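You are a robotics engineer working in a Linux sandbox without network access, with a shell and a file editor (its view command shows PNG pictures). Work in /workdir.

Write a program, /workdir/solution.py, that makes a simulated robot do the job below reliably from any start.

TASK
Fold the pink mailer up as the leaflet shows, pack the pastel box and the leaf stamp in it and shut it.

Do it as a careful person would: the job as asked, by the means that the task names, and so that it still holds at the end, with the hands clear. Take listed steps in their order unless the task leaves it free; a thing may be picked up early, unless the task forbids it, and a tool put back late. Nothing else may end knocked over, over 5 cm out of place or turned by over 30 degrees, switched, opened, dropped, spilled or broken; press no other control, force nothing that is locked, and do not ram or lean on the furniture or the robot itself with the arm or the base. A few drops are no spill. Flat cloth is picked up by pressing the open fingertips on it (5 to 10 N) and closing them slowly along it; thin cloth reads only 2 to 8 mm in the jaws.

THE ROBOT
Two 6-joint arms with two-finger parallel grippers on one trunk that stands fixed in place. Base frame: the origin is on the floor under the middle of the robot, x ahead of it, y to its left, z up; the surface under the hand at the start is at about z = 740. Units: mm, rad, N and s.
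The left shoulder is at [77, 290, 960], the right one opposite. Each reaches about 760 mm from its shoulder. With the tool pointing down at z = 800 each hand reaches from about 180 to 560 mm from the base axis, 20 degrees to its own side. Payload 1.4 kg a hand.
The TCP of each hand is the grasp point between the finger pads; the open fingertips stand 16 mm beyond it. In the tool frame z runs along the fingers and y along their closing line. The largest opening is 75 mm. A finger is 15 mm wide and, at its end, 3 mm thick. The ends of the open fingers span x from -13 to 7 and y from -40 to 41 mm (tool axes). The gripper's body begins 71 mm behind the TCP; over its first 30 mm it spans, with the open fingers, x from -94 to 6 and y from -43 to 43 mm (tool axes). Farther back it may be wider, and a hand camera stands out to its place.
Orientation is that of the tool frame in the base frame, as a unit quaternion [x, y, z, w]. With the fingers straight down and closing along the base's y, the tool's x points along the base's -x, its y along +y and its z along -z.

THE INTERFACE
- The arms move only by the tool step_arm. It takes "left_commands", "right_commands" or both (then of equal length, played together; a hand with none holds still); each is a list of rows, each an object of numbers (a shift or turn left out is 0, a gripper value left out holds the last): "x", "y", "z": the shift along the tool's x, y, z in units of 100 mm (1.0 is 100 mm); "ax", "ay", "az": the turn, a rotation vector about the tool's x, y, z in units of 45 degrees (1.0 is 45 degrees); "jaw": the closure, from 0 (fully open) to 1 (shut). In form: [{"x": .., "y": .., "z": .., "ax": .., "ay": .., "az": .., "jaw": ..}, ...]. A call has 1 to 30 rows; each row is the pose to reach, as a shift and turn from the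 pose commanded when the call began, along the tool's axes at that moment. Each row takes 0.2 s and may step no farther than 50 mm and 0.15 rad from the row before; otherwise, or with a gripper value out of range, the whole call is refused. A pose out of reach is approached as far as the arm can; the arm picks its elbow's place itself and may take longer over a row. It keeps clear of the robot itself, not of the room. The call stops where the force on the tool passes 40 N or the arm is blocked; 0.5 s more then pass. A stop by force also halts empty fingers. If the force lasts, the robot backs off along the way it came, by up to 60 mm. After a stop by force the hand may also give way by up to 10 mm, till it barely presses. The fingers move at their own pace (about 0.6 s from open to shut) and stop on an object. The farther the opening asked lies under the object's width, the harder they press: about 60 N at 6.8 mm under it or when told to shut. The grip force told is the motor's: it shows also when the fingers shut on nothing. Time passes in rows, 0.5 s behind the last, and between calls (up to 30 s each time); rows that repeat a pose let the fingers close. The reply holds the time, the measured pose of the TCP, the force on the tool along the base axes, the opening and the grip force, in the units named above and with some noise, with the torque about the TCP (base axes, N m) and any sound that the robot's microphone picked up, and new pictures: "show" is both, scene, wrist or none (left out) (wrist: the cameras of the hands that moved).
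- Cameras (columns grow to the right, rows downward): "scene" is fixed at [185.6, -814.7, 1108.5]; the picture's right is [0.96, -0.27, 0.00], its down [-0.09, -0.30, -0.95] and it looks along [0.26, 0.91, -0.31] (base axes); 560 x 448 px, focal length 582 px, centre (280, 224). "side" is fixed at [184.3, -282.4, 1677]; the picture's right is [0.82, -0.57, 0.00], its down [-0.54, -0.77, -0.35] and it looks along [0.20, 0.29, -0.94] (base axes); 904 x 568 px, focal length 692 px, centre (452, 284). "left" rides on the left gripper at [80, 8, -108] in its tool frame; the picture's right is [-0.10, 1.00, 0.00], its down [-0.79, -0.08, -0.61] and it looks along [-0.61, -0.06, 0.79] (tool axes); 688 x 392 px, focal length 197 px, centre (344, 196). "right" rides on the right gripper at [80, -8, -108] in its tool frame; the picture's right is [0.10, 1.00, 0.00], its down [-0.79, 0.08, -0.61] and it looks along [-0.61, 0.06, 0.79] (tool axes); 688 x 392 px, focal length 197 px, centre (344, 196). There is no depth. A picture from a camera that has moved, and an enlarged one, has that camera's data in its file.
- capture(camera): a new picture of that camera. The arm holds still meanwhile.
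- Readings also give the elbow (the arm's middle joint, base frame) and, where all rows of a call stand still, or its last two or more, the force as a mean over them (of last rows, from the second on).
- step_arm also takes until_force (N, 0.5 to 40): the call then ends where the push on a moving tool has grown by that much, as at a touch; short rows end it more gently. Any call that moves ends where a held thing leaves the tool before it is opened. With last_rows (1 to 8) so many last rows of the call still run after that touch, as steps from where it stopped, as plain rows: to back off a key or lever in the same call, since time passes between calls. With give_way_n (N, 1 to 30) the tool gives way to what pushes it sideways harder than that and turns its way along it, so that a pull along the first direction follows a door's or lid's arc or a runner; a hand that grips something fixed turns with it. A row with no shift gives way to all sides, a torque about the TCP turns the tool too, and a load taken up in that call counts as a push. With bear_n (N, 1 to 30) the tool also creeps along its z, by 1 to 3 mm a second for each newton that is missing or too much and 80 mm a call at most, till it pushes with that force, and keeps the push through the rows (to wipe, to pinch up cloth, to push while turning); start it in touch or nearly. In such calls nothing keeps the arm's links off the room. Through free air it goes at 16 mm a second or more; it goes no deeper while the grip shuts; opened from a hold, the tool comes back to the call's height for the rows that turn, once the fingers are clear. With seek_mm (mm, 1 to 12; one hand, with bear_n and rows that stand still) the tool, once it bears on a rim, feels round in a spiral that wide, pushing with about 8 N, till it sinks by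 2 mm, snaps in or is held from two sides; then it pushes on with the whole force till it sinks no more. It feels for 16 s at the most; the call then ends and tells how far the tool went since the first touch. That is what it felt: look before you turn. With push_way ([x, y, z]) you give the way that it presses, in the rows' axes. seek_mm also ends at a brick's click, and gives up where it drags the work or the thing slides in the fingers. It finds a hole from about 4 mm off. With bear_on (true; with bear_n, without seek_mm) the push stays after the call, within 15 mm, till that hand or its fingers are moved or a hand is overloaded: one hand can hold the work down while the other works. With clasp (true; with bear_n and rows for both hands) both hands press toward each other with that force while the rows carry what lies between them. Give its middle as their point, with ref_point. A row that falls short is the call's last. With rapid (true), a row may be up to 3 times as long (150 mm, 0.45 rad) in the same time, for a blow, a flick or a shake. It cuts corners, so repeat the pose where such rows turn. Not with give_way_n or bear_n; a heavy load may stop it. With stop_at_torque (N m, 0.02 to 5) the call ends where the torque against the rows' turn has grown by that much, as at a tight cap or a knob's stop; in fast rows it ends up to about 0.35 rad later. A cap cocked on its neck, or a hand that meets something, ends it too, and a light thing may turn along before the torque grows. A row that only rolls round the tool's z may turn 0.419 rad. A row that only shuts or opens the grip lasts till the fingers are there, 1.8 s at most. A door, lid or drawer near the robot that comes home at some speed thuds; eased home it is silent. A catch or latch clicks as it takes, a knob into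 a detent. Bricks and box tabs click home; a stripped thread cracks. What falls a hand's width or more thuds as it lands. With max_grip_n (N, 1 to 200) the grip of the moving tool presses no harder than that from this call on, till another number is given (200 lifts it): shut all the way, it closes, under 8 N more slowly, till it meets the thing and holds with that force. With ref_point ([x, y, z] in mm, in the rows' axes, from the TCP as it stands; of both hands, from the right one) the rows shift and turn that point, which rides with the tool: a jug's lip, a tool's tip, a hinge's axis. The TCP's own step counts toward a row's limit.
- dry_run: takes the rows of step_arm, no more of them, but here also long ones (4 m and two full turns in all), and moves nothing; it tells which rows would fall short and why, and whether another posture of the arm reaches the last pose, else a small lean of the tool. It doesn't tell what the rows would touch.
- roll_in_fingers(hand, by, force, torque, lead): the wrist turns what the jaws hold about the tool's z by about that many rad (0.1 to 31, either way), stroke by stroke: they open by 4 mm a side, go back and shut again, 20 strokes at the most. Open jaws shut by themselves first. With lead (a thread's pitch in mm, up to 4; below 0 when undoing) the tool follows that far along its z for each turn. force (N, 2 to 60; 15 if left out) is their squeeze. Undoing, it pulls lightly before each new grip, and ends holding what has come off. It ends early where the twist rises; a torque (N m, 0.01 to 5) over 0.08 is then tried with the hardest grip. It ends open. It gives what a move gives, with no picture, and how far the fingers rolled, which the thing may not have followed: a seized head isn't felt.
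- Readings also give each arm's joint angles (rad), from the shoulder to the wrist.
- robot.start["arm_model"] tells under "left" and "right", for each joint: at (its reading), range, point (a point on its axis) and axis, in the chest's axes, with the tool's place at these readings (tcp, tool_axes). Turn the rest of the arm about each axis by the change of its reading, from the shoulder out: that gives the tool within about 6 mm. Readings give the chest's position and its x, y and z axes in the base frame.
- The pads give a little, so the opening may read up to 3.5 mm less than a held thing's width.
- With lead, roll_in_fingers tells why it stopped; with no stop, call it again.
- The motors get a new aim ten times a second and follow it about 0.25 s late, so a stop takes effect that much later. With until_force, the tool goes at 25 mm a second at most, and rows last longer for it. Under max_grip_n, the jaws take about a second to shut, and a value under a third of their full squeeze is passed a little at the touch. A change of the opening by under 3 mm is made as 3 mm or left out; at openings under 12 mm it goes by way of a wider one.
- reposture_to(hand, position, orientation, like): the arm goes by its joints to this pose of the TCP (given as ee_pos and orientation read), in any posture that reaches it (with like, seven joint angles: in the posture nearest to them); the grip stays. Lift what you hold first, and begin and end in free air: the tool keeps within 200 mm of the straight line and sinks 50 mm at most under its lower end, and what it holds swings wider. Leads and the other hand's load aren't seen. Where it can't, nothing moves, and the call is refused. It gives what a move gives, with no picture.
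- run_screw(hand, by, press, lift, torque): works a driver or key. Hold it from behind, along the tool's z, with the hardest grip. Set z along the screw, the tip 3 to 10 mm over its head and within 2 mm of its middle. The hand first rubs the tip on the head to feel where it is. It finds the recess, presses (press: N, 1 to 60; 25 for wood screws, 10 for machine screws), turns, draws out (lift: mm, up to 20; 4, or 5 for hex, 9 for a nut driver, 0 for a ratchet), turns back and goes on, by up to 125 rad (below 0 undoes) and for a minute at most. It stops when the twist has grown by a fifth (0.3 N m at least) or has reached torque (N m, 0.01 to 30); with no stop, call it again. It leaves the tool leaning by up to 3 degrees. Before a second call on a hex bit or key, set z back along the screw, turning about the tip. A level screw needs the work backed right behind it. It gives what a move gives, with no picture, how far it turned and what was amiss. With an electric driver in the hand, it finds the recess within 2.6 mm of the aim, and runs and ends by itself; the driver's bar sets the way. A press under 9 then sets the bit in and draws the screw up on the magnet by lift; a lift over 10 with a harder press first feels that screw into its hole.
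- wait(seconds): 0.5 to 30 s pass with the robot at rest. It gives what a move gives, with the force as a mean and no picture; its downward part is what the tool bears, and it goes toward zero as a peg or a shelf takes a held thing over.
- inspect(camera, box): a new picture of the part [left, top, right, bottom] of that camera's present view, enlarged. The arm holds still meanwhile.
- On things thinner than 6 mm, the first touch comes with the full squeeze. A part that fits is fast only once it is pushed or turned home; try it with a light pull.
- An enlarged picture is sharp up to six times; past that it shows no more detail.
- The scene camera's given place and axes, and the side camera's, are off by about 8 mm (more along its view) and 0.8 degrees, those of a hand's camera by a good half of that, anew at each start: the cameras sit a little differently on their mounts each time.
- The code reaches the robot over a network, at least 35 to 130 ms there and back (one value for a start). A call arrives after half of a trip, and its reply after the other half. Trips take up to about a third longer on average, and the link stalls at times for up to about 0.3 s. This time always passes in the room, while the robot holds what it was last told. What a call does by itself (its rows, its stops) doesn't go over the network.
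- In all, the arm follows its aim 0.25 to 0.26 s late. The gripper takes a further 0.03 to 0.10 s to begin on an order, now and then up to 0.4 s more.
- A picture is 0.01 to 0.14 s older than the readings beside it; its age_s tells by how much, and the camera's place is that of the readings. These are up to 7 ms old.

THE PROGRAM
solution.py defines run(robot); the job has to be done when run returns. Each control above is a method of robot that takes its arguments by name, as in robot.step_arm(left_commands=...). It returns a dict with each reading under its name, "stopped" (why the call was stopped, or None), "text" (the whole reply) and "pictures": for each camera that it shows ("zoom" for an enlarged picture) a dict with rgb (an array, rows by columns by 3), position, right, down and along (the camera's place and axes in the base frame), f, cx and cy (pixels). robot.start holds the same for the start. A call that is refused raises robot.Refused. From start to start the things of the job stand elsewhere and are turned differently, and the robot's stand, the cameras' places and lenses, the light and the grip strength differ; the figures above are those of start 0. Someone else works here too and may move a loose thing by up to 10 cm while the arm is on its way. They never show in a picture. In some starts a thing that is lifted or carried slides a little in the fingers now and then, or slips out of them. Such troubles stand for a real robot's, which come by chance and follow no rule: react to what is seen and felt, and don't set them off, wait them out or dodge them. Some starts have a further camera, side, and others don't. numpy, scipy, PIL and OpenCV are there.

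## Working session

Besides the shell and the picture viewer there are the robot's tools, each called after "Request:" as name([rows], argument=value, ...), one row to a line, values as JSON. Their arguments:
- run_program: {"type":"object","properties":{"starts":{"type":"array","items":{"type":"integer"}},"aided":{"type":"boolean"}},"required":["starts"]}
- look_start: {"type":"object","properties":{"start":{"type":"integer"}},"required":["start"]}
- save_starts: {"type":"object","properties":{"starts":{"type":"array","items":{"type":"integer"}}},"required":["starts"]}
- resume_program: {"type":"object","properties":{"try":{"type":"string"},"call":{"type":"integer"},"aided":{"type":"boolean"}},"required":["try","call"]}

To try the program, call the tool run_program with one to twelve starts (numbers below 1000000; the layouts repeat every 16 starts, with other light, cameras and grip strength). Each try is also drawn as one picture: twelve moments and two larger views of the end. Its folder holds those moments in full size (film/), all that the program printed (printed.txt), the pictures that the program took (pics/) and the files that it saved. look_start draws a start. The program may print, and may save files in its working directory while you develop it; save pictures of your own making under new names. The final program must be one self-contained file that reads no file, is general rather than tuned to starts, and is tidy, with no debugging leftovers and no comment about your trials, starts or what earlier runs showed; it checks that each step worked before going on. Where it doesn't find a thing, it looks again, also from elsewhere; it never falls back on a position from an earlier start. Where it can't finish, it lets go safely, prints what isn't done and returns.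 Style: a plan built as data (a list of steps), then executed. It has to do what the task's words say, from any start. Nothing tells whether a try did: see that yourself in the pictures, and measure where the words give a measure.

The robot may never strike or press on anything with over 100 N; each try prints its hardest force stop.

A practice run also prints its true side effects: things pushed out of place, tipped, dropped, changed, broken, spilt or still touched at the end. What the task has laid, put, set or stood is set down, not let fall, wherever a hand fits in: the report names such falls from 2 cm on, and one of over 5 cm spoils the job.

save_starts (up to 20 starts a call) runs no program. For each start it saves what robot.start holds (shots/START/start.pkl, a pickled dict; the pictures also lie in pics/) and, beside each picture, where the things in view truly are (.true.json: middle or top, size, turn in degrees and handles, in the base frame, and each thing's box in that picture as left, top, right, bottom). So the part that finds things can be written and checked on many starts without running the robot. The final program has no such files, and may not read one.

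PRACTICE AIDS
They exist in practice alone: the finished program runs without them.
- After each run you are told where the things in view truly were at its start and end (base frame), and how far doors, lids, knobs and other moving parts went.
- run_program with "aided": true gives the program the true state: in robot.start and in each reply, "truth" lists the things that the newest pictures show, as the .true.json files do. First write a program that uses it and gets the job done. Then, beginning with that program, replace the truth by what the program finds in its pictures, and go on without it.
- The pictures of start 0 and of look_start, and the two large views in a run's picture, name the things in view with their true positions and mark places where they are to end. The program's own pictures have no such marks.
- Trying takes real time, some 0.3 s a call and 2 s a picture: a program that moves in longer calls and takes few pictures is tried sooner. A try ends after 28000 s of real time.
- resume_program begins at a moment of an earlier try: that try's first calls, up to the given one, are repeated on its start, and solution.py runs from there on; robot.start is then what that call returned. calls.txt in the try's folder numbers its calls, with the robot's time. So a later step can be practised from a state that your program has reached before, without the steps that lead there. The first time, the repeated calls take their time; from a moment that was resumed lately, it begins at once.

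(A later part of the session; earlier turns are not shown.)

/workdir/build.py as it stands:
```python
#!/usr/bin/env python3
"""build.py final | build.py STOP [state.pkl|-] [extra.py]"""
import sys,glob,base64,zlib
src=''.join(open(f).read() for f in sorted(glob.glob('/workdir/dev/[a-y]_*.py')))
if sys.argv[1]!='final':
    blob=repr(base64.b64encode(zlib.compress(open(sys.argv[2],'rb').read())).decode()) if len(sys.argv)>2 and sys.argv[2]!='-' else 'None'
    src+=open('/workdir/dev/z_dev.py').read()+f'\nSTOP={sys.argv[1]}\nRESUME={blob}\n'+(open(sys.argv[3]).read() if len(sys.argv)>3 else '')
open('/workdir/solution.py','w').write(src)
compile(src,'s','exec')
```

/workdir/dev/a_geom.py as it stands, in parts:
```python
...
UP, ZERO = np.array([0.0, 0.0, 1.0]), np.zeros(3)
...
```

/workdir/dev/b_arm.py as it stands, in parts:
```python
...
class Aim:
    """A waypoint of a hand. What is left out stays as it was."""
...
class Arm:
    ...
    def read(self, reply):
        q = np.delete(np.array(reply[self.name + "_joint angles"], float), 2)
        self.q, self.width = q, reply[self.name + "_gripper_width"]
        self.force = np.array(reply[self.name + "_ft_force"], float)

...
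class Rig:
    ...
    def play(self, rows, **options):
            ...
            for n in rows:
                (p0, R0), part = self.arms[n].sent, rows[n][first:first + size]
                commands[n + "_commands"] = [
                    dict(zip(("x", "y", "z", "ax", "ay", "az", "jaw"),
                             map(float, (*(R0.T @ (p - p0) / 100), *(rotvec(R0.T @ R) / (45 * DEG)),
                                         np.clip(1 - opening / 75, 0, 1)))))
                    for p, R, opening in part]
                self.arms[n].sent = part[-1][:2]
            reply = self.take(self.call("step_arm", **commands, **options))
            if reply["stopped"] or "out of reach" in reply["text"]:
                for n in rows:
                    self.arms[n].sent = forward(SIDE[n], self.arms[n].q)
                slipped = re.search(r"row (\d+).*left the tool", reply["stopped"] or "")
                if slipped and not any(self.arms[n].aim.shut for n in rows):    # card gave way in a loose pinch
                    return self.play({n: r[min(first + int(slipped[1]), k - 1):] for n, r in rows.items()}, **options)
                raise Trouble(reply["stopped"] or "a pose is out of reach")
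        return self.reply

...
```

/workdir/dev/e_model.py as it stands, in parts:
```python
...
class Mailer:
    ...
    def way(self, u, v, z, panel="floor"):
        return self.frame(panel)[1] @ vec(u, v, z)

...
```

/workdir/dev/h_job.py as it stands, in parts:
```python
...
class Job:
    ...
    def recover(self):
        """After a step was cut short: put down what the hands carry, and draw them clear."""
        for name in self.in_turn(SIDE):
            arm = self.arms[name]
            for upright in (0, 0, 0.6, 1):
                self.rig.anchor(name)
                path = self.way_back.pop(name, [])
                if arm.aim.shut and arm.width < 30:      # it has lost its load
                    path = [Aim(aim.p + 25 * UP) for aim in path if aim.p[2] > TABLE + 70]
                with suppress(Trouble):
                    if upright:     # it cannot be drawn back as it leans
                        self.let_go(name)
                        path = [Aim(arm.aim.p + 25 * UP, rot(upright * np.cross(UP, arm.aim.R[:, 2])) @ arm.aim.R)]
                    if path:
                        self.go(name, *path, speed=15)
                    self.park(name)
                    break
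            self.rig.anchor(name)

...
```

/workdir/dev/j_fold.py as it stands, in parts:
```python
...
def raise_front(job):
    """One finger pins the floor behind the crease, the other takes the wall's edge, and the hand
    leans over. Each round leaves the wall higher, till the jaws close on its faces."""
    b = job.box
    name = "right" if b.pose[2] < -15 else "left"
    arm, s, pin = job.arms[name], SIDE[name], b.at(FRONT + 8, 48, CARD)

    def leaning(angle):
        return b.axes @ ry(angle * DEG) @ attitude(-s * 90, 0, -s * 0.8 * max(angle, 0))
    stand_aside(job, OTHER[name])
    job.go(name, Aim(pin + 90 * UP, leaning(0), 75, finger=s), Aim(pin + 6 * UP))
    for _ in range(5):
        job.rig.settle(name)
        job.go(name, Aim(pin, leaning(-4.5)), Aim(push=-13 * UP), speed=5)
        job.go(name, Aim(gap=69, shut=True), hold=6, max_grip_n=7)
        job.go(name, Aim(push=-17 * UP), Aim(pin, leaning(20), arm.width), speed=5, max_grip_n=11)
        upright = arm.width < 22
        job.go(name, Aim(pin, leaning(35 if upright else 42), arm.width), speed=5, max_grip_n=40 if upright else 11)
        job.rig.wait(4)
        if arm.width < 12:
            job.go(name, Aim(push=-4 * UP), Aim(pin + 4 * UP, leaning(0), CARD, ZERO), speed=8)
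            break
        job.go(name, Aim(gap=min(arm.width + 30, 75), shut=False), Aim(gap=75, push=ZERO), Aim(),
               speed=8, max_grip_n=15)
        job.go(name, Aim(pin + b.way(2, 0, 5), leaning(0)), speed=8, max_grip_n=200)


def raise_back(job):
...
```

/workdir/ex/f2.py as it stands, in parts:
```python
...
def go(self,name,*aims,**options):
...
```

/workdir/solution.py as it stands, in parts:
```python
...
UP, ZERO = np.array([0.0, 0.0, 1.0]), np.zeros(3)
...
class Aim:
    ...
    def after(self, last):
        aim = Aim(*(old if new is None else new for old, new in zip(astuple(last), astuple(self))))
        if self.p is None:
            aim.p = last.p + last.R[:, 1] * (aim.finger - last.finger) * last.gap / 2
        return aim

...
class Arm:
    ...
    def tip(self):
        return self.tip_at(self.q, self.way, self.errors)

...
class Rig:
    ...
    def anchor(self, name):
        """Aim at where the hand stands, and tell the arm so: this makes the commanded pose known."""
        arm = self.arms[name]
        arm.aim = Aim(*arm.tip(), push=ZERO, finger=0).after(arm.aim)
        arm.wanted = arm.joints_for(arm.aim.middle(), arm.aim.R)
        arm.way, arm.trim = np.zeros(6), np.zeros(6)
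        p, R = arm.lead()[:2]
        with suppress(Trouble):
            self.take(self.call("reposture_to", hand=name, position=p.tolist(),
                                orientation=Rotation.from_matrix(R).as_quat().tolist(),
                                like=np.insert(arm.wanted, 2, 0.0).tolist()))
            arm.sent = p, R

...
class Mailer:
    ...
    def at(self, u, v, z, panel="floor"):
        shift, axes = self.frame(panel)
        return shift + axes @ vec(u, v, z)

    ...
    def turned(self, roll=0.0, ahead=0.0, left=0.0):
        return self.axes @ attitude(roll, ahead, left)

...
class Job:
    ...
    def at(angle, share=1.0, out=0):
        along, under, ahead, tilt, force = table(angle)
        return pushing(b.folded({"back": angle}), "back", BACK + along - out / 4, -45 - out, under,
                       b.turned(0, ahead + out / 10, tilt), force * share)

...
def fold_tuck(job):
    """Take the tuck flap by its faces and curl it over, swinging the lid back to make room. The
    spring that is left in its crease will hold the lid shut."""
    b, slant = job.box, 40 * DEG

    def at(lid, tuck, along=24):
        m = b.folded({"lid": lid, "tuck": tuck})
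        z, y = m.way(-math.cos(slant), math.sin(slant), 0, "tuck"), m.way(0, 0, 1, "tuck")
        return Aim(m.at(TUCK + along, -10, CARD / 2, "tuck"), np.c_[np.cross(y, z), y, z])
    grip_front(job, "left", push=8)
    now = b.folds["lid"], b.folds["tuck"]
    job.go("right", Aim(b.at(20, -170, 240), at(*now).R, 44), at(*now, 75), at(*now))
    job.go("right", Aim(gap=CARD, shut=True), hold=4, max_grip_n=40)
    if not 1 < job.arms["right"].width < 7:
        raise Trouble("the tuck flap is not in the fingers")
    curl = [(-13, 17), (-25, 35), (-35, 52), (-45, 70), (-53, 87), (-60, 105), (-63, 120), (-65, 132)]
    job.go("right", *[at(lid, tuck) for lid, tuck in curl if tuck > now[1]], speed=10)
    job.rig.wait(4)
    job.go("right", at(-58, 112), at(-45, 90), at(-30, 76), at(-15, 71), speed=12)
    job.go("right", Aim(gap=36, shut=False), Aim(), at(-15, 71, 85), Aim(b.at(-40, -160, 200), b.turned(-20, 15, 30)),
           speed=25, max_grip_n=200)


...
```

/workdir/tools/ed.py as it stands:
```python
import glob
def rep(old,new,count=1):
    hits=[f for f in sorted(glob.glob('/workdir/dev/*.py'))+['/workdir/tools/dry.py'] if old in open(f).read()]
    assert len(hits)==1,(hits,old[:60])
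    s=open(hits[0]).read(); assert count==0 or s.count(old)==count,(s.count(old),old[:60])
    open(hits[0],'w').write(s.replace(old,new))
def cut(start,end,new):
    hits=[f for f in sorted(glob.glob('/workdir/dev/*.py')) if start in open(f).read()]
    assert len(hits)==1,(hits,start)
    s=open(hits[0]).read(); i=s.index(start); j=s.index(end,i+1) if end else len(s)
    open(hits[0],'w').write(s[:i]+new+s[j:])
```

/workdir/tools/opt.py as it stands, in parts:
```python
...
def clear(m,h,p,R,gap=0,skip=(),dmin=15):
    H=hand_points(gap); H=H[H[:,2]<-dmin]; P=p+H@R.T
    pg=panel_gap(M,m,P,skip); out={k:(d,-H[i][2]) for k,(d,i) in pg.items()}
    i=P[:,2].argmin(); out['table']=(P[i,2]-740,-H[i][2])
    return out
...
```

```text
start 222: the program ran to its end; ended at 1287 s after 527 calls; force stops 0; side effects: none; picture: runs/092_start222/film.png
truly, at the start (base frame, mm): pink mailer middle [316.0, 75.0, 741.0], turned -101.0 degrees; pastel box middle [353.0, 379.0, 749.0], turned 86.0 degrees; pink mailer inside top [320.0, 74.0, 743.0], turned -101.0 degrees; leaf stamp middle [362.0, -282.0, 749.0], turned -84.0 degrees; pink mailer left inner wall middle [353.0, 257.0, 741.0], turned to -0.0 degrees (shut 90.0, open 0.0); pink mailer left wall top middle [346.0, 225.0, 741.0], turned to -0.0 degrees (shut 90.0, open 0.0); pink mailer left outer wall middle [340.0, 192.0, 741.0], turned to -0.0 degrees (shut 90.0, open 0.0); pink mailer left front ear middle [258.0, 196.0, 741.0], turned to -0.0 degrees (shut 90.0, open 0.0); pink mailer left back ear middle [416.0, 164.0, 741.0], turned to 0.0 degrees (shut 90.0, open 0.0); pink mailer right outer wall middle [293.0, -42.0, 741.0], turned to -0.0 degrees (shut 90.0, open 0.0);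 pink mailer right wall top middle [286.0, -75.0, 741.0], turned to -0.0 degrees (shut 90.0, open 0.0); pink mailer right inner wall middle [279.0, -107.0, 741.0], turned to -0.0 degrees (shut 90.0, open 0.0); pink mailer right front ear middle [216.0, -14.0, 741.0], turned to -0.0 degrees (shut 90.0, open 0.0); pink mailer right back ear middle [374.0, -46.0, 741.0], turned to 0.0 degrees (shut 90.0, open 0.0); pink mailer front wall middle [236.0, 91.0, 741.0], turned to 0.0 degrees (shut 90.0, open 0.0); pink mailer left lid wing middle [495.0, 140.0, 741.0], turned to 0.0 degrees (shut 90.0, open 0.0)
truly, at the end (base frame, mm): pink mailer middle [369.0, -3.0, 741.0], turned -89.0 degrees; pastel box middle [367.0, 11.0, 752.0], turned 92.0 degrees; leaf stamp middle [366.0, -18.0, 770.0], turned -87.0 degrees; pink mailer left wall top middle [367.0, 83.0, 802.0], turned to 94.0 degrees (shut 90.0, open 0.0); pink mailer right wall top middle [371.0, -88.0, 802.0], turned to 93.9 degrees (shut 90.0, open 0.0); pink mailer left outer wall middle [367.0, 86.0, 772.0], turned to 89.6 degrees (shut 90.0, open 0.0); pink mailer right outer wall middle [371.0, -91.0, 772.0], turned to 89.6 degrees (shut 90.0, open 0.0); pink mailer right front ear middle [342.0, -88.0, 771.0], turned to 89.4 degrees (shut 90.0, open 0.0); pink mailer left front ear middle [338.0, 82.0, 771.0], turned to 89.4 degrees (shut 90.0, open 0.0); pink mailer left inner wall middle [367.0, 79.0, 772.0], turned to 85.3 degrees (shut 90.0, open 0.0); pink mailer left lid wing middle [369.0, 73.0, 778.0], turned to 93.5 degrees (shut 90.0, open 0.0); pink mailer right inner wall middle [371.0, -84.0, 772.0], turned to 85.4 degrees (shut 90.0, open 0.0); pink mailer right lid wing middle [372.0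, -78.0, 778.0], turned to 94.0 degrees (shut 90.0, open 0.0); pink mailer left back ear middle [395.0, 83.0, 770.0], turned to 89.5 degrees (shut 90.0, open 0.0); pink mailer lid middle [369.0, -3.0, 800.0], turned to 91.3 degrees (shut 90.0, open 0.0); pink mailer front wall middle [317.0, -4.0, 772.0], turned to 89.2 degrees (shut 90.0, open 0.0)
truly, parts that move: pink mailer left inner wall turns from 90 (shut) to 0 (open) degrees: -0 at the start, -0 to 110 on the way, 85.3 at the end; pink mailer left wall top turns from 90 (shut) to 0 (open) degrees: -0 at the start, -0 to 99 on the way, 94 at the end; pink mailer left outer wall turns from 90 (shut) to 0 (open) degrees: -0 at the start, -0.2 to 90.4 on the way, 89.6 at the end; pink mailer left front ear turns from 90 (shut) to 0 (open) degrees: -0 at the start, -27.5 to 158 on the way, 89.4 at the end; pink mailer left back ear turns from 90 (shut) to 0 (open) degrees: 0 at the start, -28.6 to 151.2 on the way, 89.5 at the end; pink mailer right outer wall turns from 90 (shut) to 0 (open) degrees: -0 at the start, -0.2 to 90.3 on the way, 89.6 at the end; pink mailer right wall top turns from 90 (shut) to 0 (open) degrees: -0 at the start, -0 to 99.1 on the way, 93.9 at the end; pink mailer right inner wall turns from 90 (shut) to 0 (open) degrees: -0 at the start, -0.2 to 110.8 on the way, 85.4 at the end
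The mailer is folded, packed and shut.

start 223: the program ran to its end; ended at 1266 s after 526 calls; force stops 0; side effects: none; picture: runs/092_start223/film.png
truly, at the start (base frame, mm): pink mailer middle [387.0, -31.0, 741.0], turned -69.0 degrees; pastel box middle [442.0, 305.0, 749.0], turned -114.0 degrees; pink mailer inside top [391.0, -30.0, 743.0], turned -69.0 degrees; leaf stamp middle [400.0, -322.0, 749.0], turned -44.0 degrees; pink mailer right front ear middle [351.0, -161.0, 741.0], turned to -0.0 degrees (shut 90.0, open 0.0); pink mailer front wall middle [311.0, -61.0, 741.0], turned to 0.0 degrees (shut 90.0, open 0.0); pink mailer right outer wall middle [430.0, -142.0, 741.0], turned to -0.0 degrees (shut 90.0, open 0.0); pink mailer right wall top middle [442.0, -174.0, 741.0], turned to -0.0 degrees (shut 90.0, open 0.0); pink mailer left front ear middle [273.0, 40.0, 741.0], turned to -0.0 degrees (shut 90.0, open 0.0); pink mailer left wall top middle [332.0, 111.0, 741.0], turned to -0.0 degrees (shut 90.0, open 0.0); pink mailer left inner wall middle [320.0, 142.0, 741.0], turned to -0.0 degrees (shut 90.0, open 0.0); pink mailer left outer wall middle [344.0, 80.0, 741.0], turned to -0.0 degrees (shut 90.0, open 0.0); pink mailer right inner wall middle [454.0, -205.0, 741.0], turned to -0.0 degrees (shut 90.0, open 0.0); pink mailer right back ear middle [501.0, -103.0, 741.0], turned to 0.0 degrees (shut 90.0, open 0.0); pink mailer back wall middle [464.0, -2.0, 741.0], turned to -0.0 degrees (shut 90.0, open 0.0); pink mailer left back ear middle [424.0, 98.0, 741.0], turned to 0.0 degrees (shut 90.0, open 0.0)
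truly, at the end (base frame, mm): pink mailer middle [358.0, 6.0, 741.0], turned -87.0 degrees; pink mailer inside top [362.0, 6.0, 743.0], turned -87.0 degrees; leaf stamp middle [354.0, -4.0, 770.0], turned 93.0 degrees; pink mailer left wall top middle [353.0, 91.0, 802.0], turned to 94.0 degrees (shut 90.0, open 0.0); pink mailer right wall top middle [362.0, -79.0, 802.0], turned to 93.9 degrees (shut 90.0, open 0.0); pink mailer left outer wall middle [353.0, 94.0, 772.0], turned to 89.6 degrees (shut 90.0, open 0.0); pink mailer right front ear middle [333.0, -81.0, 771.0], turned to 89.4 degrees (shut 90.0, open 0.0); pink mailer right outer wall middle [362.0, -83.0, 772.0], turned to 89.6 degrees (shut 90.0, open 0.0); pink mailer left front ear middle [324.0, 89.0, 771.0], turned to 89.4 degrees (shut 90.0, open 0.0); pink mailer left inner wall middle [353.0, 87.0, 772.0], turned to 85.3 degrees (shut 90.0, open 0.0); pink mailer right inner wall middle [362.0, -76.0, 772.0], turned to 85.4 degrees (shut 90.0, open 0.0); pink mailer left lid wing middle [355.0, 81.0, 778.0], turned to 95.4 degrees (shut 90.0, open 0.0); pink mailer right lid wing middle [363.0, -69.0, 778.0], turned to 95.6 degrees (shut 90.0, open 0.0); pink mailer left back ear middle [382.0, 92.0, 770.0], turned to 89.5 degrees (shut 90.0, open 0.0); pink mailer lid middle [358.0, 6.0, 800.0], turned to 91.3 degrees (shut 90.0, open 0.0); pink mailer front wall middle [306.0, 3.0, 772.0], turned to 89.2 degrees (shut 90.0, open 0.0)
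truly, parts that move: pink mailer right front ear turns from 90 (shut) to 0 (open) degrees: -0 at the start, -26.2 to 156.7 on the way, 89.4 at the end; pink mailer front wall turns from 90 (shut) to 0 (open) degrees: 0 at the start, 0 to 147.7 on the way, 89.2 at the end; pink mailer right outer wall turns from 90 (shut) to 0 (open) degrees: -0 at the start, -0.2 to 90.4 on the way, 89.6 at the end; pink mailer right wall top turns from 90 (shut) to 0 (open) degrees: -0 at the start, -0 to 99.4 on the way, 93.9 at the end; pink mailer left front ear turns from 90 (shut) to 0 (open) degrees: -0 at the start, -26.2 to 159.5 on the way, 89.4 at the end; pink mailer left wall top turns from 90 (shut) to 0 (open) degrees: -0 at the start, -0 to 99.2 on the way, 94 at the end; pink mailer left inner wall turns from 90 (shut) to 0 (open) degrees: -0 at the start, -0.1 to 110 on the way, 85.3 at the end; pink mailer left outer wall turns from 90 (shut) to 0 (open) degrees: -0 at the start, -0.2 to 90.4 on the way, 89.6 at the end
The mailer is folded, packed and shut.

start 224: the program ran to its end; ended at 1329 s after 563 calls; force stops 0; side effects: none; picture: runs/092_start224/film.png
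truly, at the start (base frame, mm): pink mailer middle [389.0, -2.0, 741.0], turned -70.0 degrees; pastel box middle [403.0, 214.0, 749.0], turned 124.0 degrees; pink mailer inside top [392.0, 0.0, 743.0], turned -70.0 degrees; leaf stamp middle [378.0, -318.0, 749.0], turned -18.0 degrees; yellow t-shirt middle [422.0, -623.0, 762.0], its own corners (two of the hem, then the upper outer ends) [[371.0, -630.0, 745.0], [390.0, -621.0, 742.0], [460.0, -680.0, 741.0], [338.0, -545.0, 741.0]], the middle of its top edge [470.0, -579.0, 742.0], 22% lying open; pink mailer left inner wall middle [325.0, 173.0, 741.0], turned to 0.0 degrees (shut 90.0, open 0.0); pink mailer left wall top middle [336.0, 142.0, 741.0], turned to 0.0 degrees (shut 90.0, open 0.0); pink mailer right inner wall middle [453.0, -176.0, 741.0], turned to -0.0 degrees (shut 90.0, open 0.0); pink mailer left back ear middle [427.0, 127.0, 741.0], turned to 0.0 degrees (shut 90.0, open 0.0)
truly, at the end (base frame, mm): pink mailer middle [362.0, 6.0, 741.0], turned -88.0 degrees; pastel box middle [361.0, 18.0, 752.0], turned 91.0 degrees; pink mailer inside top [366.0, 7.0, 743.0], turned -88.0 degrees; leaf stamp middle [361.0, -2.0, 770.0], turned 91.0 degrees; pink mailer left wall top middle [360.0, 92.0, 802.0], turned to 94.0 degrees (shut 90.0, open 0.0); pink mailer right wall top middle [365.0, -79.0, 802.0], turned to 92.8 degrees (shut 90.0, open 0.0); pink mailer left outer wall middle [360.0, 95.0, 772.0], turned to 89.6 degrees (shut 90.0, open 0.0); pink mailer right outer wall middle [365.0, -82.0, 772.0], turned to 89.6 degrees (shut 90.0, open 0.0); pink mailer right front ear middle [336.0, -80.0, 771.0], turned to 89.4 degrees (shut 90.0, open 0.0); pink mailer left front ear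 middle [330.0, 91.0, 771.0], turned to 89.4 degrees (shut 90.0, open 0.0); pink mailer left inner wall middle [360.0, 88.0, 772.0], turned to 85.3 degrees (shut 90.0, open 0.0); pink mailer left lid wing middle [361.0, 82.0, 778.0], turned to 93.7 degrees (shut 90.0, open 0.0); pink mailer right inner wall middle [365.0, -75.0, 773.0], turned to 86.6 degrees (shut 90.0, open 0.0); pink mailer right lid wing middle [366.0, -70.0, 778.0], turned to 92.0 degrees (shut 90.0, open 0.0); pink mailer left back ear middle [388.0, 92.0, 770.0], turned to 89.5 degrees (shut 90.0, open 0.0); pink mailer right back ear middle [394.0, -78.0, 770.0], turned to 89.5 degrees (shut 90.0, open 0.0)
truly, parts that move: pink mailer left inner wall turns from 90 (shut) to 0 (open) degrees: 0 at the start, -0.2 to 109.8 on the way, 85.3 at the end; pink mailer left wall top turns from 90 (shut) to 0 (open) degrees: 0 at the start, 0 to 98.9 on the way, 94 at the end; pink mailer right inner wall turns from 90 (shut) to 0 (open) degrees: -0 at the start, -0.1 to 110.6 on the way, 86.6 at the end; pink mailer left back ear turns from 90 (shut) to 0 (open) degrees: 0 at the start, -29.1 to 153.2 on the way, 89.5 at the end; pink mailer right front ear turns from 90 (shut) to 0 (open) degrees: -0 at the start, -28.2 to 156.9 on the way, 89.4 at the end; pink mailer left outer wall turns from 90 (shut) to 0 (open) degrees: -0 at the start, -0.2 to 90.4 on the way, 89.6 at the end; pink mailer right wall top turns from 90 (shut) to 0 (open) degrees: -0 at the start, -0 to 99.4 on the way, 92.8 at the end; pink mailer right outer wall turns from 90 (shut) to 0 (open) degrees: -0 at the start, -0.2 to 90.4 on the way, 89.6 at the end
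make room: the pastel box is not in the fingers
The mailer is folded, packed and shut.

start 225: the program ran to its end; ended at 1216 s after 503 calls; force stops 0; side effects: none; picture: runs/092_start225/film.png
truly, at the start (base frame, mm): pink mailer middle [324.0, -104.0, 741.0], turned -112.0 degrees; pastel box middle [292.0, 233.0, 749.0], turned -56.0 degrees; pink mailer inside top [327.0, -105.0, 743.0], turned -112.0 degrees; leaf stamp middle [366.0, -348.0, 749.0], turned -19.0 degrees; pink mailer right back ear middle [357.0, -234.0, 741.0], turned to 0.0 degrees (shut 90.0, open 0.0); pink mailer left front ear middle [290.0, 27.0, 741.0], turned to -0.0 degrees (shut 90.0, open 0.0); pink mailer left wall top middle [382.0, 38.0, 741.0], turned to -0.0 degrees (shut 90.0, open 0.0); pink mailer left inner wall middle [395.0, 68.0, 741.0], turned to -0.0 degrees (shut 90.0, open 0.0); pink mailer right wall top middle [265.0, -245.0, 741.0], turned to -0.0 degrees (shut 90.0, open 0.0); pink mailer left outer wall middle [369.0, 6.0, 741.0], turned to -0.0 degrees (shut 90.0, open 0.0); pink mailer right outer wall middle [278.0, -214.0, 741.0], turned to -0.0 degrees (shut 90.0, open 0.0); pink mailer right inner wall middle [253.0, -275.0, 741.0], turned to -0.0 degrees (shut 90.0, open 0.0); pink mailer right lid wing middle [436.0, -257.0, 741.0], turned to 0.0 degrees (shut 90.0, open 0.0); pink mailer back wall middle [400.0, -135.0, 741.0], turned to -0.0 degrees (shut 90.0, open 0.0); pink mailer left back ear middle [439.0, -35.0, 741.0], turned to 0.0 degrees (shut 90.0, open 0.0); pink mailer right front ear middle [208.0, -172.0, 741.0], turned to -0.0 degrees (shut 90.0, open 0.0)
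truly, at the end (base frame, mm): pink mailer middle [366.0, 1.0, 741.0], turned -91.0 degrees; pastel box middle [364.0, 7.0, 752.0], turned -90.0 degrees; pink mailer inside top [370.0, 0.0, 743.0], turned -91.0 degrees; leaf stamp middle [364.0, -10.0, 770.0], turned 89.0 degrees; pink mailer right wall top middle [365.0, -85.0, 802.0], turned to 92.9 degrees (shut 90.0, open 0.0); pink mailer left wall top middle [367.0, 86.0, 802.0], turned to 94.3 degrees (shut 90.0, open 0.0); pink mailer right outer wall middle [365.0, -88.0, 772.0], turned to 89.6 degrees (shut 90.0, open 0.0); pink mailer left outer wall middle [367.0, 89.0, 772.0], turned to 89.6 degrees (shut 90.0, open 0.0); pink mailer right front ear middle [336.0, -84.0, 771.0], turned to 89.4 degrees (shut 90.0, open 0.0); pink mailer left front ear middle [337.0, 86.0, 771.0], turned to 89.4 degrees (shut 90.0, open 0.0); pink mailer right inner wall middle [365.0, -81.0, 773.0], turned to 86.4 degrees (shut 90.0, open 0.0); pink mailer left inner wall middle [367.0, 82.0, 772.0], turned to 85.0 degrees (shut 90.0, open 0.0); pink mailer left lid wing middle [368.0, 77.0, 778.0], turned to 91.9 degrees (shut 90.0, open 0.0); pink mailer right lid wing middle [366.0, -74.0, 778.0], turned to 95.7 degrees (shut 90.0, open 0.0); pink mailer right back ear middle [393.0, -85.0, 770.0], turned to 89.5 degrees (shut 90.0, open 0.0); pink mailer left back ear middle [395.0, 85.0, 770.0], turned to 89.5 degrees (shut 90.0, open 0.0)
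truly, parts that move: pink mailer right back ear turns from 90 (shut) to 0 (open) degrees: 0 at the start, -29.2 to 157.2 on the way, 89.5 at the end; pink mailer left front ear turns from 90 (shut) to 0 (open) degrees: -0 at the start, -30.4 to 158.6 on the way, 89.4 at the end; pink mailer left wall top turns from 90 (shut) to 0 (open) degrees: -0 at the start, -0 to 99.3 on the way, 94.3 at the end; pink mailer left inner wall turns from 90 (shut) to 0 (open) degrees: -0 at the start, -0 to 110.1 on the way, 85 at the end; pink mailer right wall top turns from 90 (shut) to 0 (open) degrees: -0 at the start, -0 to 99.4 on the way, 92.9 at the end; pink mailer left outer wall turns from 90 (shut) to 0 (open) degrees: -0 at the start, -0.2 to 90.4 on the way, 89.6 at the end; pink mailer right outer wall turns from 90 (shut) to 0 (open) degrees: -0 at the start, -0.2 to 90.4 on the way, 89.6 at the end; pink mailer right inner wall turns from 90 (shut) to 0 (open) degrees: -0 at the start, -0 to 109.8 on the way, 86.4 at the end
The mailer is folded, packed and shut.

start 228: the program ran to its end; ended at 1271 s after 544 calls; force stops 1, the hardest at 40 N; side effects: none; picture: runs/092_start228/film.png
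truly, at the start (base frame, mm): pink mailer middle [253.0, -47.0, 741.0], turned -113.0 degrees; pastel box middle [300.0, 261.0, 749.0], turned -157.0 degrees; pink mailer inside top [257.0, -49.0, 743.0], turned -113.0 degrees; leaf stamp middle [315.0, -364.0, 749.0], turned 52.0 degrees; pink mailer right lid wing middle [363.0, -202.0, 741.0], turned to 0.0 degrees (shut 90.0, open 0.0); pink mailer right back ear middle [285.0, -178.0, 741.0], turned to 0.0 degrees (shut 90.0, open 0.0); pink mailer lid middle [402.0, -111.0, 741.0], turned to -0.0 degrees (shut 90.0, open 0.0); pink mailer tuck flap middle [473.0, -141.0, 741.0], turned to -0.0 degrees (shut 90.0, open 0.0); pink mailer left front ear middle [221.0, 83.0, 741.0], turned to -0.0 degrees (shut 90.0, open 0.0); pink mailer left outer wall middle [300.0, 62.0, 741.0], turned to -0.0 degrees (shut 90.0, open 0.0); pink mailer left wall top middle [313.0, 93.0, 741.0], turned to -0.0 degrees (shut 90.0, open 0.0); pink mailer back wall middle [329.0, -79.0, 741.0], turned to -0.0 degrees (shut 90.0, open 0.0); pink mailer left inner wall middle [326.0, 124.0, 741.0], turned to -0.0 degrees (shut 90.0, open 0.0); pink mailer right outer wall middle [206.0, -157.0, 741.0], turned to -0.0 degrees (shut 90.0, open 0.0); pink mailer right wall top middle [193.0, -188.0, 741.0], turned to -0.0 degrees (shut 90.0, open 0.0); pink mailer left back ear middle [369.0, 20.0, 741.0], turned to 0.0 degrees (shut 90.0, open 0.0)
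truly, at the end (base frame, mm): pink mailer middle [373.0, -9.0, 741.0], turned -92.0 degrees; pastel box middle [372.0, 4.0, 752.0], turned 88.0 degrees; pink mailer inside top [377.0, -9.0, 743.0], turned -92.0 degrees; leaf stamp middle [371.0, -20.0, 770.0], turned 87.0 degrees; pink mailer right wall top middle [371.0, -94.0, 802.0], turned to 93.4 degrees (shut 90.0, open 0.0); pink mailer left wall top middle [376.0, 76.0, 802.0], turned to 94.2 degrees (shut 90.0, open 0.0); pink mailer right outer wall middle [371.0, -98.0, 772.0], turned to 89.6 degrees (shut 90.0, open 0.0); pink mailer left outer wall middle [376.0, 79.0, 772.0], turned to 89.6 degrees (shut 90.0, open 0.0); pink mailer left front ear middle [347.0, 77.0, 771.0], turned to 89.4 degrees (shut 90.0, open 0.0); pink mailer right inner wall middle [371.0, -90.0, 772.0], turned to 85.9 degrees (shut 90.0, open 0.0); pink mailer left inner wall middle [376.0, 72.0, 772.0], turned to 85.1 degrees (shut 90.0, open 0.0); pink mailer right lid wing middle [373.0, -85.0, 778.0], turned to 92.3 degrees (shut 90.0, open 0.0); pink mailer left lid wing middle [377.0, 67.0, 778.0], turned to 91.7 degrees (shut 90.0, open 0.0); pink mailer right back ear middle [399.0, -95.0, 770.0], turned to 89.5 degrees (shut 90.0, open 0.0); pink mailer left back ear middle [404.0, 75.0, 770.0], turned to 89.5 degrees (shut 90.0, open 0.0); pink mailer lid middle [374.0, -9.0, 800.0], turned to 91.3 degrees (shut 90.0, open 0.0)
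truly, parts that move: pink mailer right lid wing turns from 90 (shut) to 0 (open) degrees: 0 at the start, -0.2 to 163.8 on the way, 92.3 at the end; pink mailer right back ear turns from 90 (shut) to 0 (open) degrees: 0 at the start, -27.8 to 156.4 on the way, 89.5 at the end; pink mailer lid turns from 90 (shut) to 0 (open) degrees: -0 at the start, -53.8 to 91.4 on the way, 91.3 at the end; pink mailer tuck flap turns from 90 (shut) to 0 (open) degrees: -0 at the start, -1.6 to 126.1 on the way, 88.2 at the end; pink mailer left front ear turns from 90 (shut) to 0 (open) degrees: -0 at the start, -27.8 to 158.7 on the way, 89.4 at the end; pink mailer left outer wall turns from 90 (shut) to 0 (open) degrees: -0 at the start, -0.2 to 90.4 on the way, 89.6 at the end; pink mailer left wall top turns from 90 (shut) to 0 (open) degrees: -0 at the start, -0 to 99.2 on the way, 94.2 at the end; pink mailer back wall turns from 90 (shut) to 0 (open) degrees: -0 at the start, -0.2 to 148.3 on the way, 91.1 at the end
roll the right side wall over its ears: stopped in row 7 (left hand): the arm was blocked (hand on something outside); the commanded pose is now the measured one
The mailer is folded, packed and shut.

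start 229: the program ran to its end; ended at 1250 s after 516 calls; force stops 0; side effects: none; picture: runs/092_start229/film.png
truly, at the start (base frame, mm): pink mailer middle [475.0, 0.0, 741.0], turned -54.0 degrees; pastel box middle [535.0, 397.0, 749.0], turned -69.0 degrees; pink mailer inside top [478.0, 2.0, 743.0], turned -54.0 degrees; leaf stamp middle [515.0, -195.0, 749.0], turned -39.0 degrees; yellow t-shirt middle [572.0, -473.0, 762.0], its own corners (two of the hem, then the upper outer ends) [[521.0, -480.0, 745.0], [540.0, -471.0, 742.0], [610.0, -530.0, 741.0], [488.0, -395.0, 741.0]], the middle of its top edge [620.0, -429.0, 742.0], 22% lying open; pink mailer right front ear middle [473.0, -134.0, 741.0], turned to -0.0 degrees (shut 90.0, open 0.0)
truly, at the end (base frame, mm): pink mailer middle [411.0, -4.0, 741.0], turned -90.0 degrees; pastel box middle [409.0, 6.0, 752.0], turned -90.0 degrees; pink mailer inside top [415.0, -4.0, 743.0], turned -90.0 degrees; leaf stamp middle [407.0, -13.0, 770.0], turned 91.0 degrees; pink mailer left wall top middle [410.0, 81.0, 802.0], turned to 94.3 degrees (shut 90.0, open 0.0); pink mailer right wall top middle [411.0, -89.0, 802.0], turned to 93.7 degrees (shut 90.0, open 0.0); pink mailer left outer wall middle [410.0, 85.0, 772.0], turned to 89.6 degrees (shut 90.0, open 0.0); pink mailer right outer wall middle [412.0, -92.0, 772.0], turned to 89.6 degrees (shut 90.0, open 0.0); pink mailer left front ear middle [381.0, 81.0, 771.0], turned to 89.4 degrees (shut 90.0, open 0.0); pink mailer right front ear middle [382.0, -89.0, 771.0], turned to 89.4 degrees (shut 90.0, open 0.0); pink mailer left inner wall middle [410.0, 78.0, 772.0], turned to 85.0 degrees (shut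 90.0, open 0.0); pink mailer left lid wing middle [411.0, 71.0, 778.0], turned to 95.8 degrees (shut 90.0, open 0.0); pink mailer right inner wall middle [411.0, -85.0, 772.0], turned to 85.7 degrees (shut 90.0, open 0.0); pink mailer right lid wing middle [413.0, -79.0, 778.0], turned to 95.5 degrees (shut 90.0, open 0.0); pink mailer left back ear middle [438.0, 82.0, 770.0], turned to 89.5 degrees (shut 90.0, open 0.0); pink mailer right back ear middle [440.0, -89.0, 770.0], turned to 89.5 degrees (shut 90.0, open 0.0)
truly, parts that move: pink mailer right front ear turns from 90 (shut) to 0 (open) degrees: -0 at the start, -35.2 to 151.5 on the way, 89.4 at the end; pink mailer left inner wall turns from 90 (shut) to 0 (open) degrees: -0 at the start, -0.1 to 106.4 on the way, 85 at the end; pink mailer left wall top turns from 90 (shut) to 0 (open) degrees: -0 at the start, -0 to 98.6 on the way, 94.3 at the end; pink mailer left outer wall turns from 90 (shut) to 0 (open) degrees: -0 at the start, -0.2 to 90.4 on the way, 89.6 at the end; pink mailer left back ear turns from 90 (shut) to 0 (open) degrees: 0 at the start, -25.8 to 152.4 on the way, 89.5 at the end; pink mailer left front ear turns from 90 (shut) to 0 (open) degrees: -0 at the start, -35.2 to 157.4 on the way, 89.4 at the end; pink mailer left lid wing turns from 90 (shut) to 0 (open) degrees: 0 at the start, 0 to 172 on the way, 95.8 at the end; pink mailer front wall turns from 90 (shut) to 0 (open) degrees: 0 at the start, 0 to 150.5 on the way, 89.3 at the end
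The mailer is folded, packed and shut.
```

```bash
cd /workdir; sed -n '160,215p' runs/092_start220/calls.txt | tr '\n' ';' | sed 's/ step_arm//g'; ls runs/092_start220/film runs/092_start220/pics | tail -42 | tr '\n' ' '
```

```text
160 298.9 s;161 300.5 s;162 306.9 s;163 310.9 s;164 311.1 s capture;165 311.2 s capture;166 311.3 s capture;167 315.2 s;168 320.1 s;169 320.8 s;170 321.6 s;171 322.4 s;172 323.2 s;173 325.0 s;174 327.4 s;175 330.5 s;176 332.9 s;177 337.5 s wait;178 339.8 s;179 342.4 s;180 343.2 s;181 344.0 s;182 344.8 s;183 345.6 s;184 347.4 s;185 349.8 s;186 352.9 s;187 353.7 s reposture_to;188 355.2 s;189 361.1 s;190 361.9 s reposture_to;191 362.7 s reposture_to;192 366.6 s;193 367.4 s reposture_to;194 367.5 s capture;195 367.6 s capture;196 367.8 s capture;197 368.8 s capture;198 368.9 s capture;199 369.1 s capture;200 372.4 s;201 374.6 s;202 374.7 s capture;203 374.8 s capture;204 374.9 s capture;205 378.2 s;206 380.4 s;207 380.5 s capture;208 380.6 s capture;209 380.9 s capture;210 382.6 s reposture_to;211 385.1 s;212 385.9 s reposture_to;213 386.7 s reposture_to;214 389.1 s;215 389.9 s reposture_to;167_scene.json 167_scene.png 170_left.json 170_left.png 171_right.json 171_right.png 172_left.json 172_left.png 174_right.json 174_right.png 175_scene.json 175_scene.png 193_left.json 193_left.png 194_right.json 194_right.png 195_scene.json 195_scene.png 225_left.json 225_left.png 226_right.json 226_right.png 227_scene.json 227_scene.png 228_left.json 228_left.png 229_right.json 229_right.png 230_scene.json 230_scene.png 233_left.json 233_left.png 234_right.json 234_right.png 235_scene.json 235_scene.png 238_left.json 238_left.png 239_right.json 239_right.png 240_scene.json 240_scene.png 
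```

View /workdir/runs/092_start220/film.png

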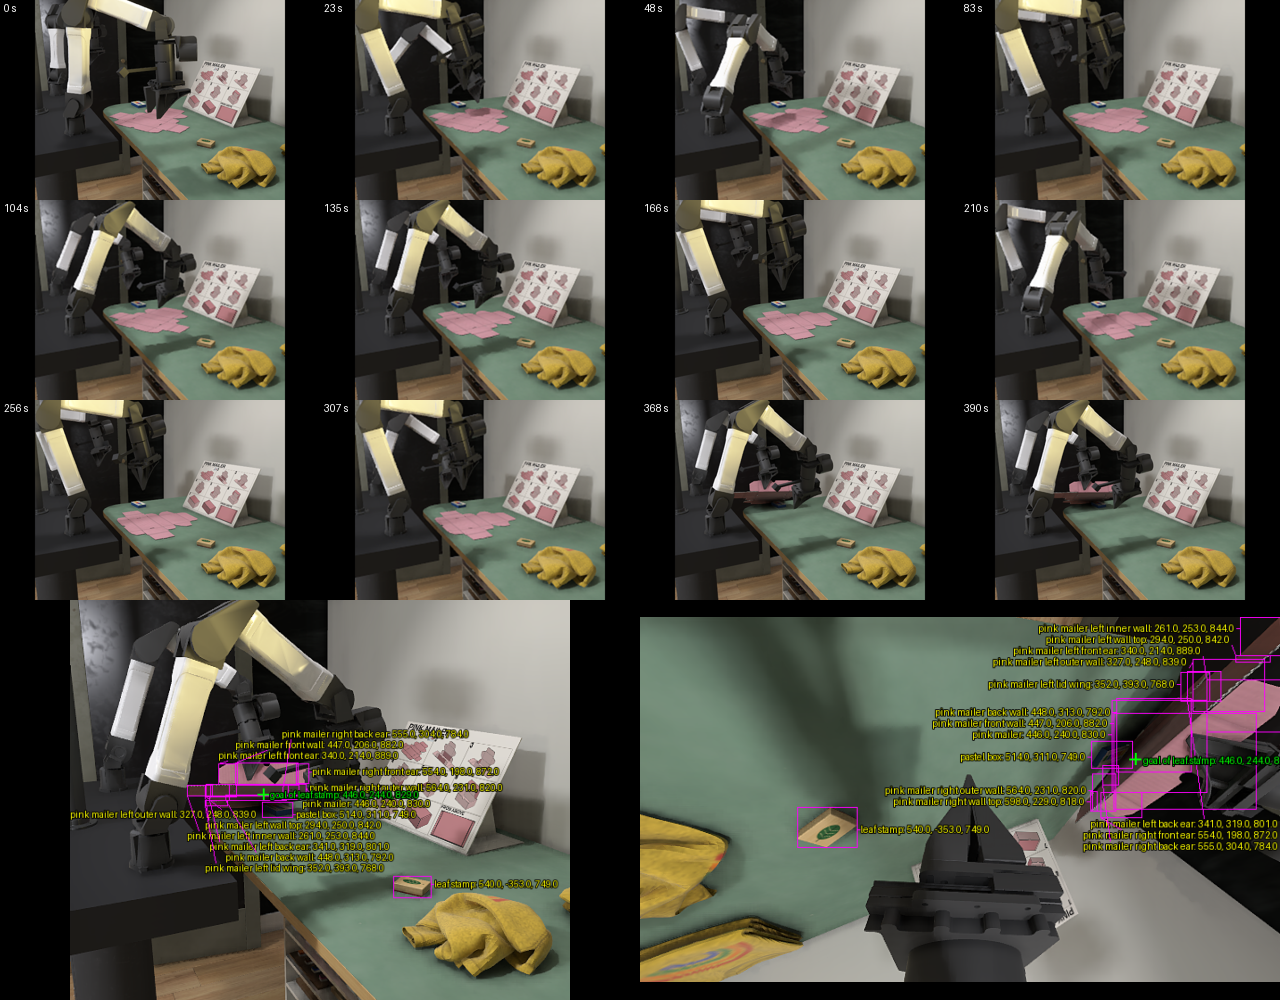

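```bash
cd /workdir; cat > /tmp/e.py <<'E'
exec(open('/workdir/tools/ed.py').read())
rep('''                if slipped and not any(self.arms[n].aim.shut for n in rows):    # card gave way in a loose pinch
''','''                carrying = any(self.arms[n].aim.shut and not self.arms[n].aim.push.any() for n in rows)
                if slipped and not carrying:    # card gave way in a pinch
''')
rep('''                if arm.aim.shut and arm.width < 30:      # it has lost its load
''','''                if arm.aim.shut and arm.width < 30 and not any(aim.gap for aim in path):    # it has lost its load
''')
rep('''    job.go(name, Aim(pin + 90 * UP, leaning(0), 75, finger=s), Aim(pin + 6 * UP))
    for _ in range(5):
''','''    job.go(name, Aim(pin + 90 * UP, leaning(0), 75, finger=s), Aim(pin + 6 * UP))
    job.way_back[name] = [Aim(gap=75, finger=s, shut=False), Aim(), Aim(), Aim(pin + b.way(2, 0, 7), leaning(0))]
    for _ in range(5):
''')
rep('''        job.go(name, Aim(pin + b.way(2, 0, 5), leaning(0)), speed=8, max_grip_n=200)
''','''        job.go(name, Aim(pin + b.way(2, 0, 5), leaning(0)), speed=8, max_grip_n=200)
    job.way_back.clear()
''')
rep('''                        self.go(name, *path, speed=15)
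''','''                        self.go(name, *path, speed=15)
''')
E
python3 /tmp/e.py; grep -n "way_back" dev/*.py | cut -c1-170; cat ex/f2.py | head -50
```

```text
dev/h_job.py:19:        self.way_back = {}      # by hand: how to put down what it carries, or to get out of the mailer
dev/h_job.py:79:                path = self.way_back.pop(name, [])
dev/i_carry.py:126:        job.way_back[name] = path[:k][::-1] + [Aim(start, R_from)]
dev/i_carry.py:133:    job.way_back.clear()
dev/j_fold.py:110:    job.way_back[name] = [Aim(gap=75, finger=s, shut=False), Aim(), Aim(), Aim(pin + b.way(2, 0, 7), leaning(0))]
dev/j_fold.py:125:    job.way_back.clear()
dev/j_fold.py:138:    job.way_back["right"] = away + [Aim(b.at(10, -180, 120), b.turned(0, 8, 25)), Aim(b.at(0, -175, 6))]    # floor down
dev/j_fold.py:144:    job.way_back.clear()
dev/j_fold.py:319:    job.way_back[far] = [Aim(gap=0, finger=0), Aim(b.at(-22, s * 12, 50)), Aim(b.at(-25, -s * 40, 100))]
dev/j_fold.py:350:    job.go(far, Aim(foot, gap=12), Aim(push=ZERO), *job.way_back.pop(far), speed=15, max_grip_n=200)
dev/j_fold.py:434:    job.way_back["right"] = [Aim(gap=75, push=ZERO), Aim(b.at(-26, v, 205), axes(8)), Aim(b.at(-40, -150, 205))]
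dev/j_fold.py:446:    job.way_back.clear()
# (step, function, nth go in that function, action, share of the move done first)
TABLE_OF_FAULTS={
 (389,-2):[(9,'seat_wall',2,'abort',0),(10,'roll_wall',1,'abort',0)],
 (324,-104):[(3,'raise_back',3,'drop',0),(9,'roll_wall',3,'abort',0)],
 (435,-46):[(9,'roll_wall',4,'abort',0),(10,'seat_wall',3,'abort',0)],
 (375,-65):[(3,'raise_back',2,'drop',1),(10,'seat_wall',2,'abort',0),(15,'carry',8,'drop',1)],
 (271,-161):[(9,'roll_wall',2,'abort',0),(10,'roll_wall',4,'abort',0)],
 (358,-120):[(9,'seat_wall',3,'abort',0),(10,'roll_wall',3,'abort',0)],
 (442,13):[(2,'raise_front',7,'abort',0),(9,'roll_wall',1,'abort',0),(14,'carry',8,'drop',1)],
 (316,75):[(3,'raise_back',3,'abort',0),(9,'seat_wall',2,'abort',0)],
 (387,-31):[(9,'seat_wall',2,'abort',0),(9,'seat_wall',4,'abort',0)],
}
FAULTS=[]; COUNT={}
def go(self,name,*aims,**options):
    f=sys._getframe(1).f_code.co_name; n=COUNT[D.k,f]=COUNT.get((D.k,f),0)+1
    for F in FAULTS:
        if F[:3]==(D.k,f,n):
            FAULTS.remove(F); arm=self.arms[name]
            if F[4]: self.rig.move({name:[arm.aim.towards(aims[0].after(arm.aim),F[4])]},**options)
            if F[3]=='drop':
                p,R=arm.sent; self.rig.play({name:[(p,R,arm.width+8)]*6}); self.rig.play({name:[(p,R,0.)]*8})
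                log('DROPPED',changes()); self.picture('scene'); log('DROPPED',changes())
            log('INJECTED',F); raise Trouble('injected')
    return self.rig.move({name:list(aims)},**options)
Job.go=go
_carry=carry
def carry(job,thing,goal,grip,via):
    for F in FAULTS:
        if F[0]==D.k and F[3]=='offset':
            FAULTS.remove(F); d=job.box.way(*F[4],0)-job.box.way(0,job.box.local(goal.foot)[1],0); log('INJECTED',F)
            goal=Thing(goal.name,goal.pose+(d[0],d[1],0),goal.z); via=via[:-1]+[via[-1]+d]
    return _carry(job,thing,goal,grip,via)
_co=carry_out
def carry_out(job,step):
    for F in FAULTS:
        if F[0]==D.k and F[3]=='forget': FAULTS.remove(F); job.things=dict.fromkeys(SIZES); log('INJECTED',F)
    return _co(job,step)
_run=run
def run(robot):
    c=[t['centre'] for t in robot.start['truth'] if t['name']=='pink mailer'][0]
    FAULTS.extend(TABLE_OF_FAULTS.get((round(c[0]),round(c[1])),[])); log('FAULTS',FAULTS)
    _run(robot)
```

```bash
cd /workdir; cat > /tmp/e.py <<'E'
exec(open('/workdir/tools/ed.py').read())
rep('''        arm.aim = Aim(*arm.tip(), push=ZERO, finger=0).after(arm.aim)
''','''        arm.aim = Aim(*arm.tip(), arm.width if arm.aim.shut else None, ZERO, 0).after(arm.aim)
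''')
rep('''    job.go("right", *[at(lid, tuck) for lid, tuck in curl if tuck > now[1]], speed=10)
''','''    job.way_back["right"] = [Aim(gap=36, shut=False), at(-15, 71), at(-15, 71, 85),
                             Aim(b.at(-40, -160, 200), b.turned(-20, 15, 30))]
    job.go("right", *[at(lid, tuck) for lid, tuck in curl if tuck > now[1]], speed=10)
''')
rep('''    job.go("right", Aim(gap=36, shut=False), Aim(), at(-15, 71, 85), Aim(b.at(-40, -160, 200), b.turned(-20, 15, 30)),
           speed=25, max_grip_n=200)
''','''    job.go("right", *job.way_back.pop("right"), speed=25, max_grip_n=200)
''')
E
python3 /tmp/e.py; python3 - <<'E'
s=open('/workdir/ex/f2.py').read()
i=s.index('TABLE_OF_FAULTS={'); j=s.index('FAULTS=[]')
s=s[:i]+'''TABLE_OF_FAULTS={
 (389,-2):[(2,'raise_front',6,'abort',0),(13,'fold_tuck',4,'abort',0)],
 (324,-104):[(2,'raise_front',11,'abort',0),(16,'shut_lid',6,'abort',0)],
 (253,-47):[(2,'raise_front',12,'abort',0),(16,'shut_lid',5,'abort',0)],
 (475,0):[(13,'fold_tuck',3,'abort',0.0),(16,'shut_lid',4,'abort',0)],
 (442,13):[(2,'raise_front',12,'abort',0),(16,'shut_lid',7,'abort',0)],
 (316,75):[(2,'raise_front',5,'abort',0),(13,'fold_tuck',4,'abort',0),(16,'shut_lid',3,'abort',0)],
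}
'''+s[j:]
open('/workdir/ex/f3.py','w').write(s)
E
./build.py 16 - ex/f3.py; python3 -c "import ast;ast.parse(open('solution.py').read())"; python3 tools/dry.py 2,13,16 '[360]' | cut -c1-150 | tail
```

```text
(no output)
```

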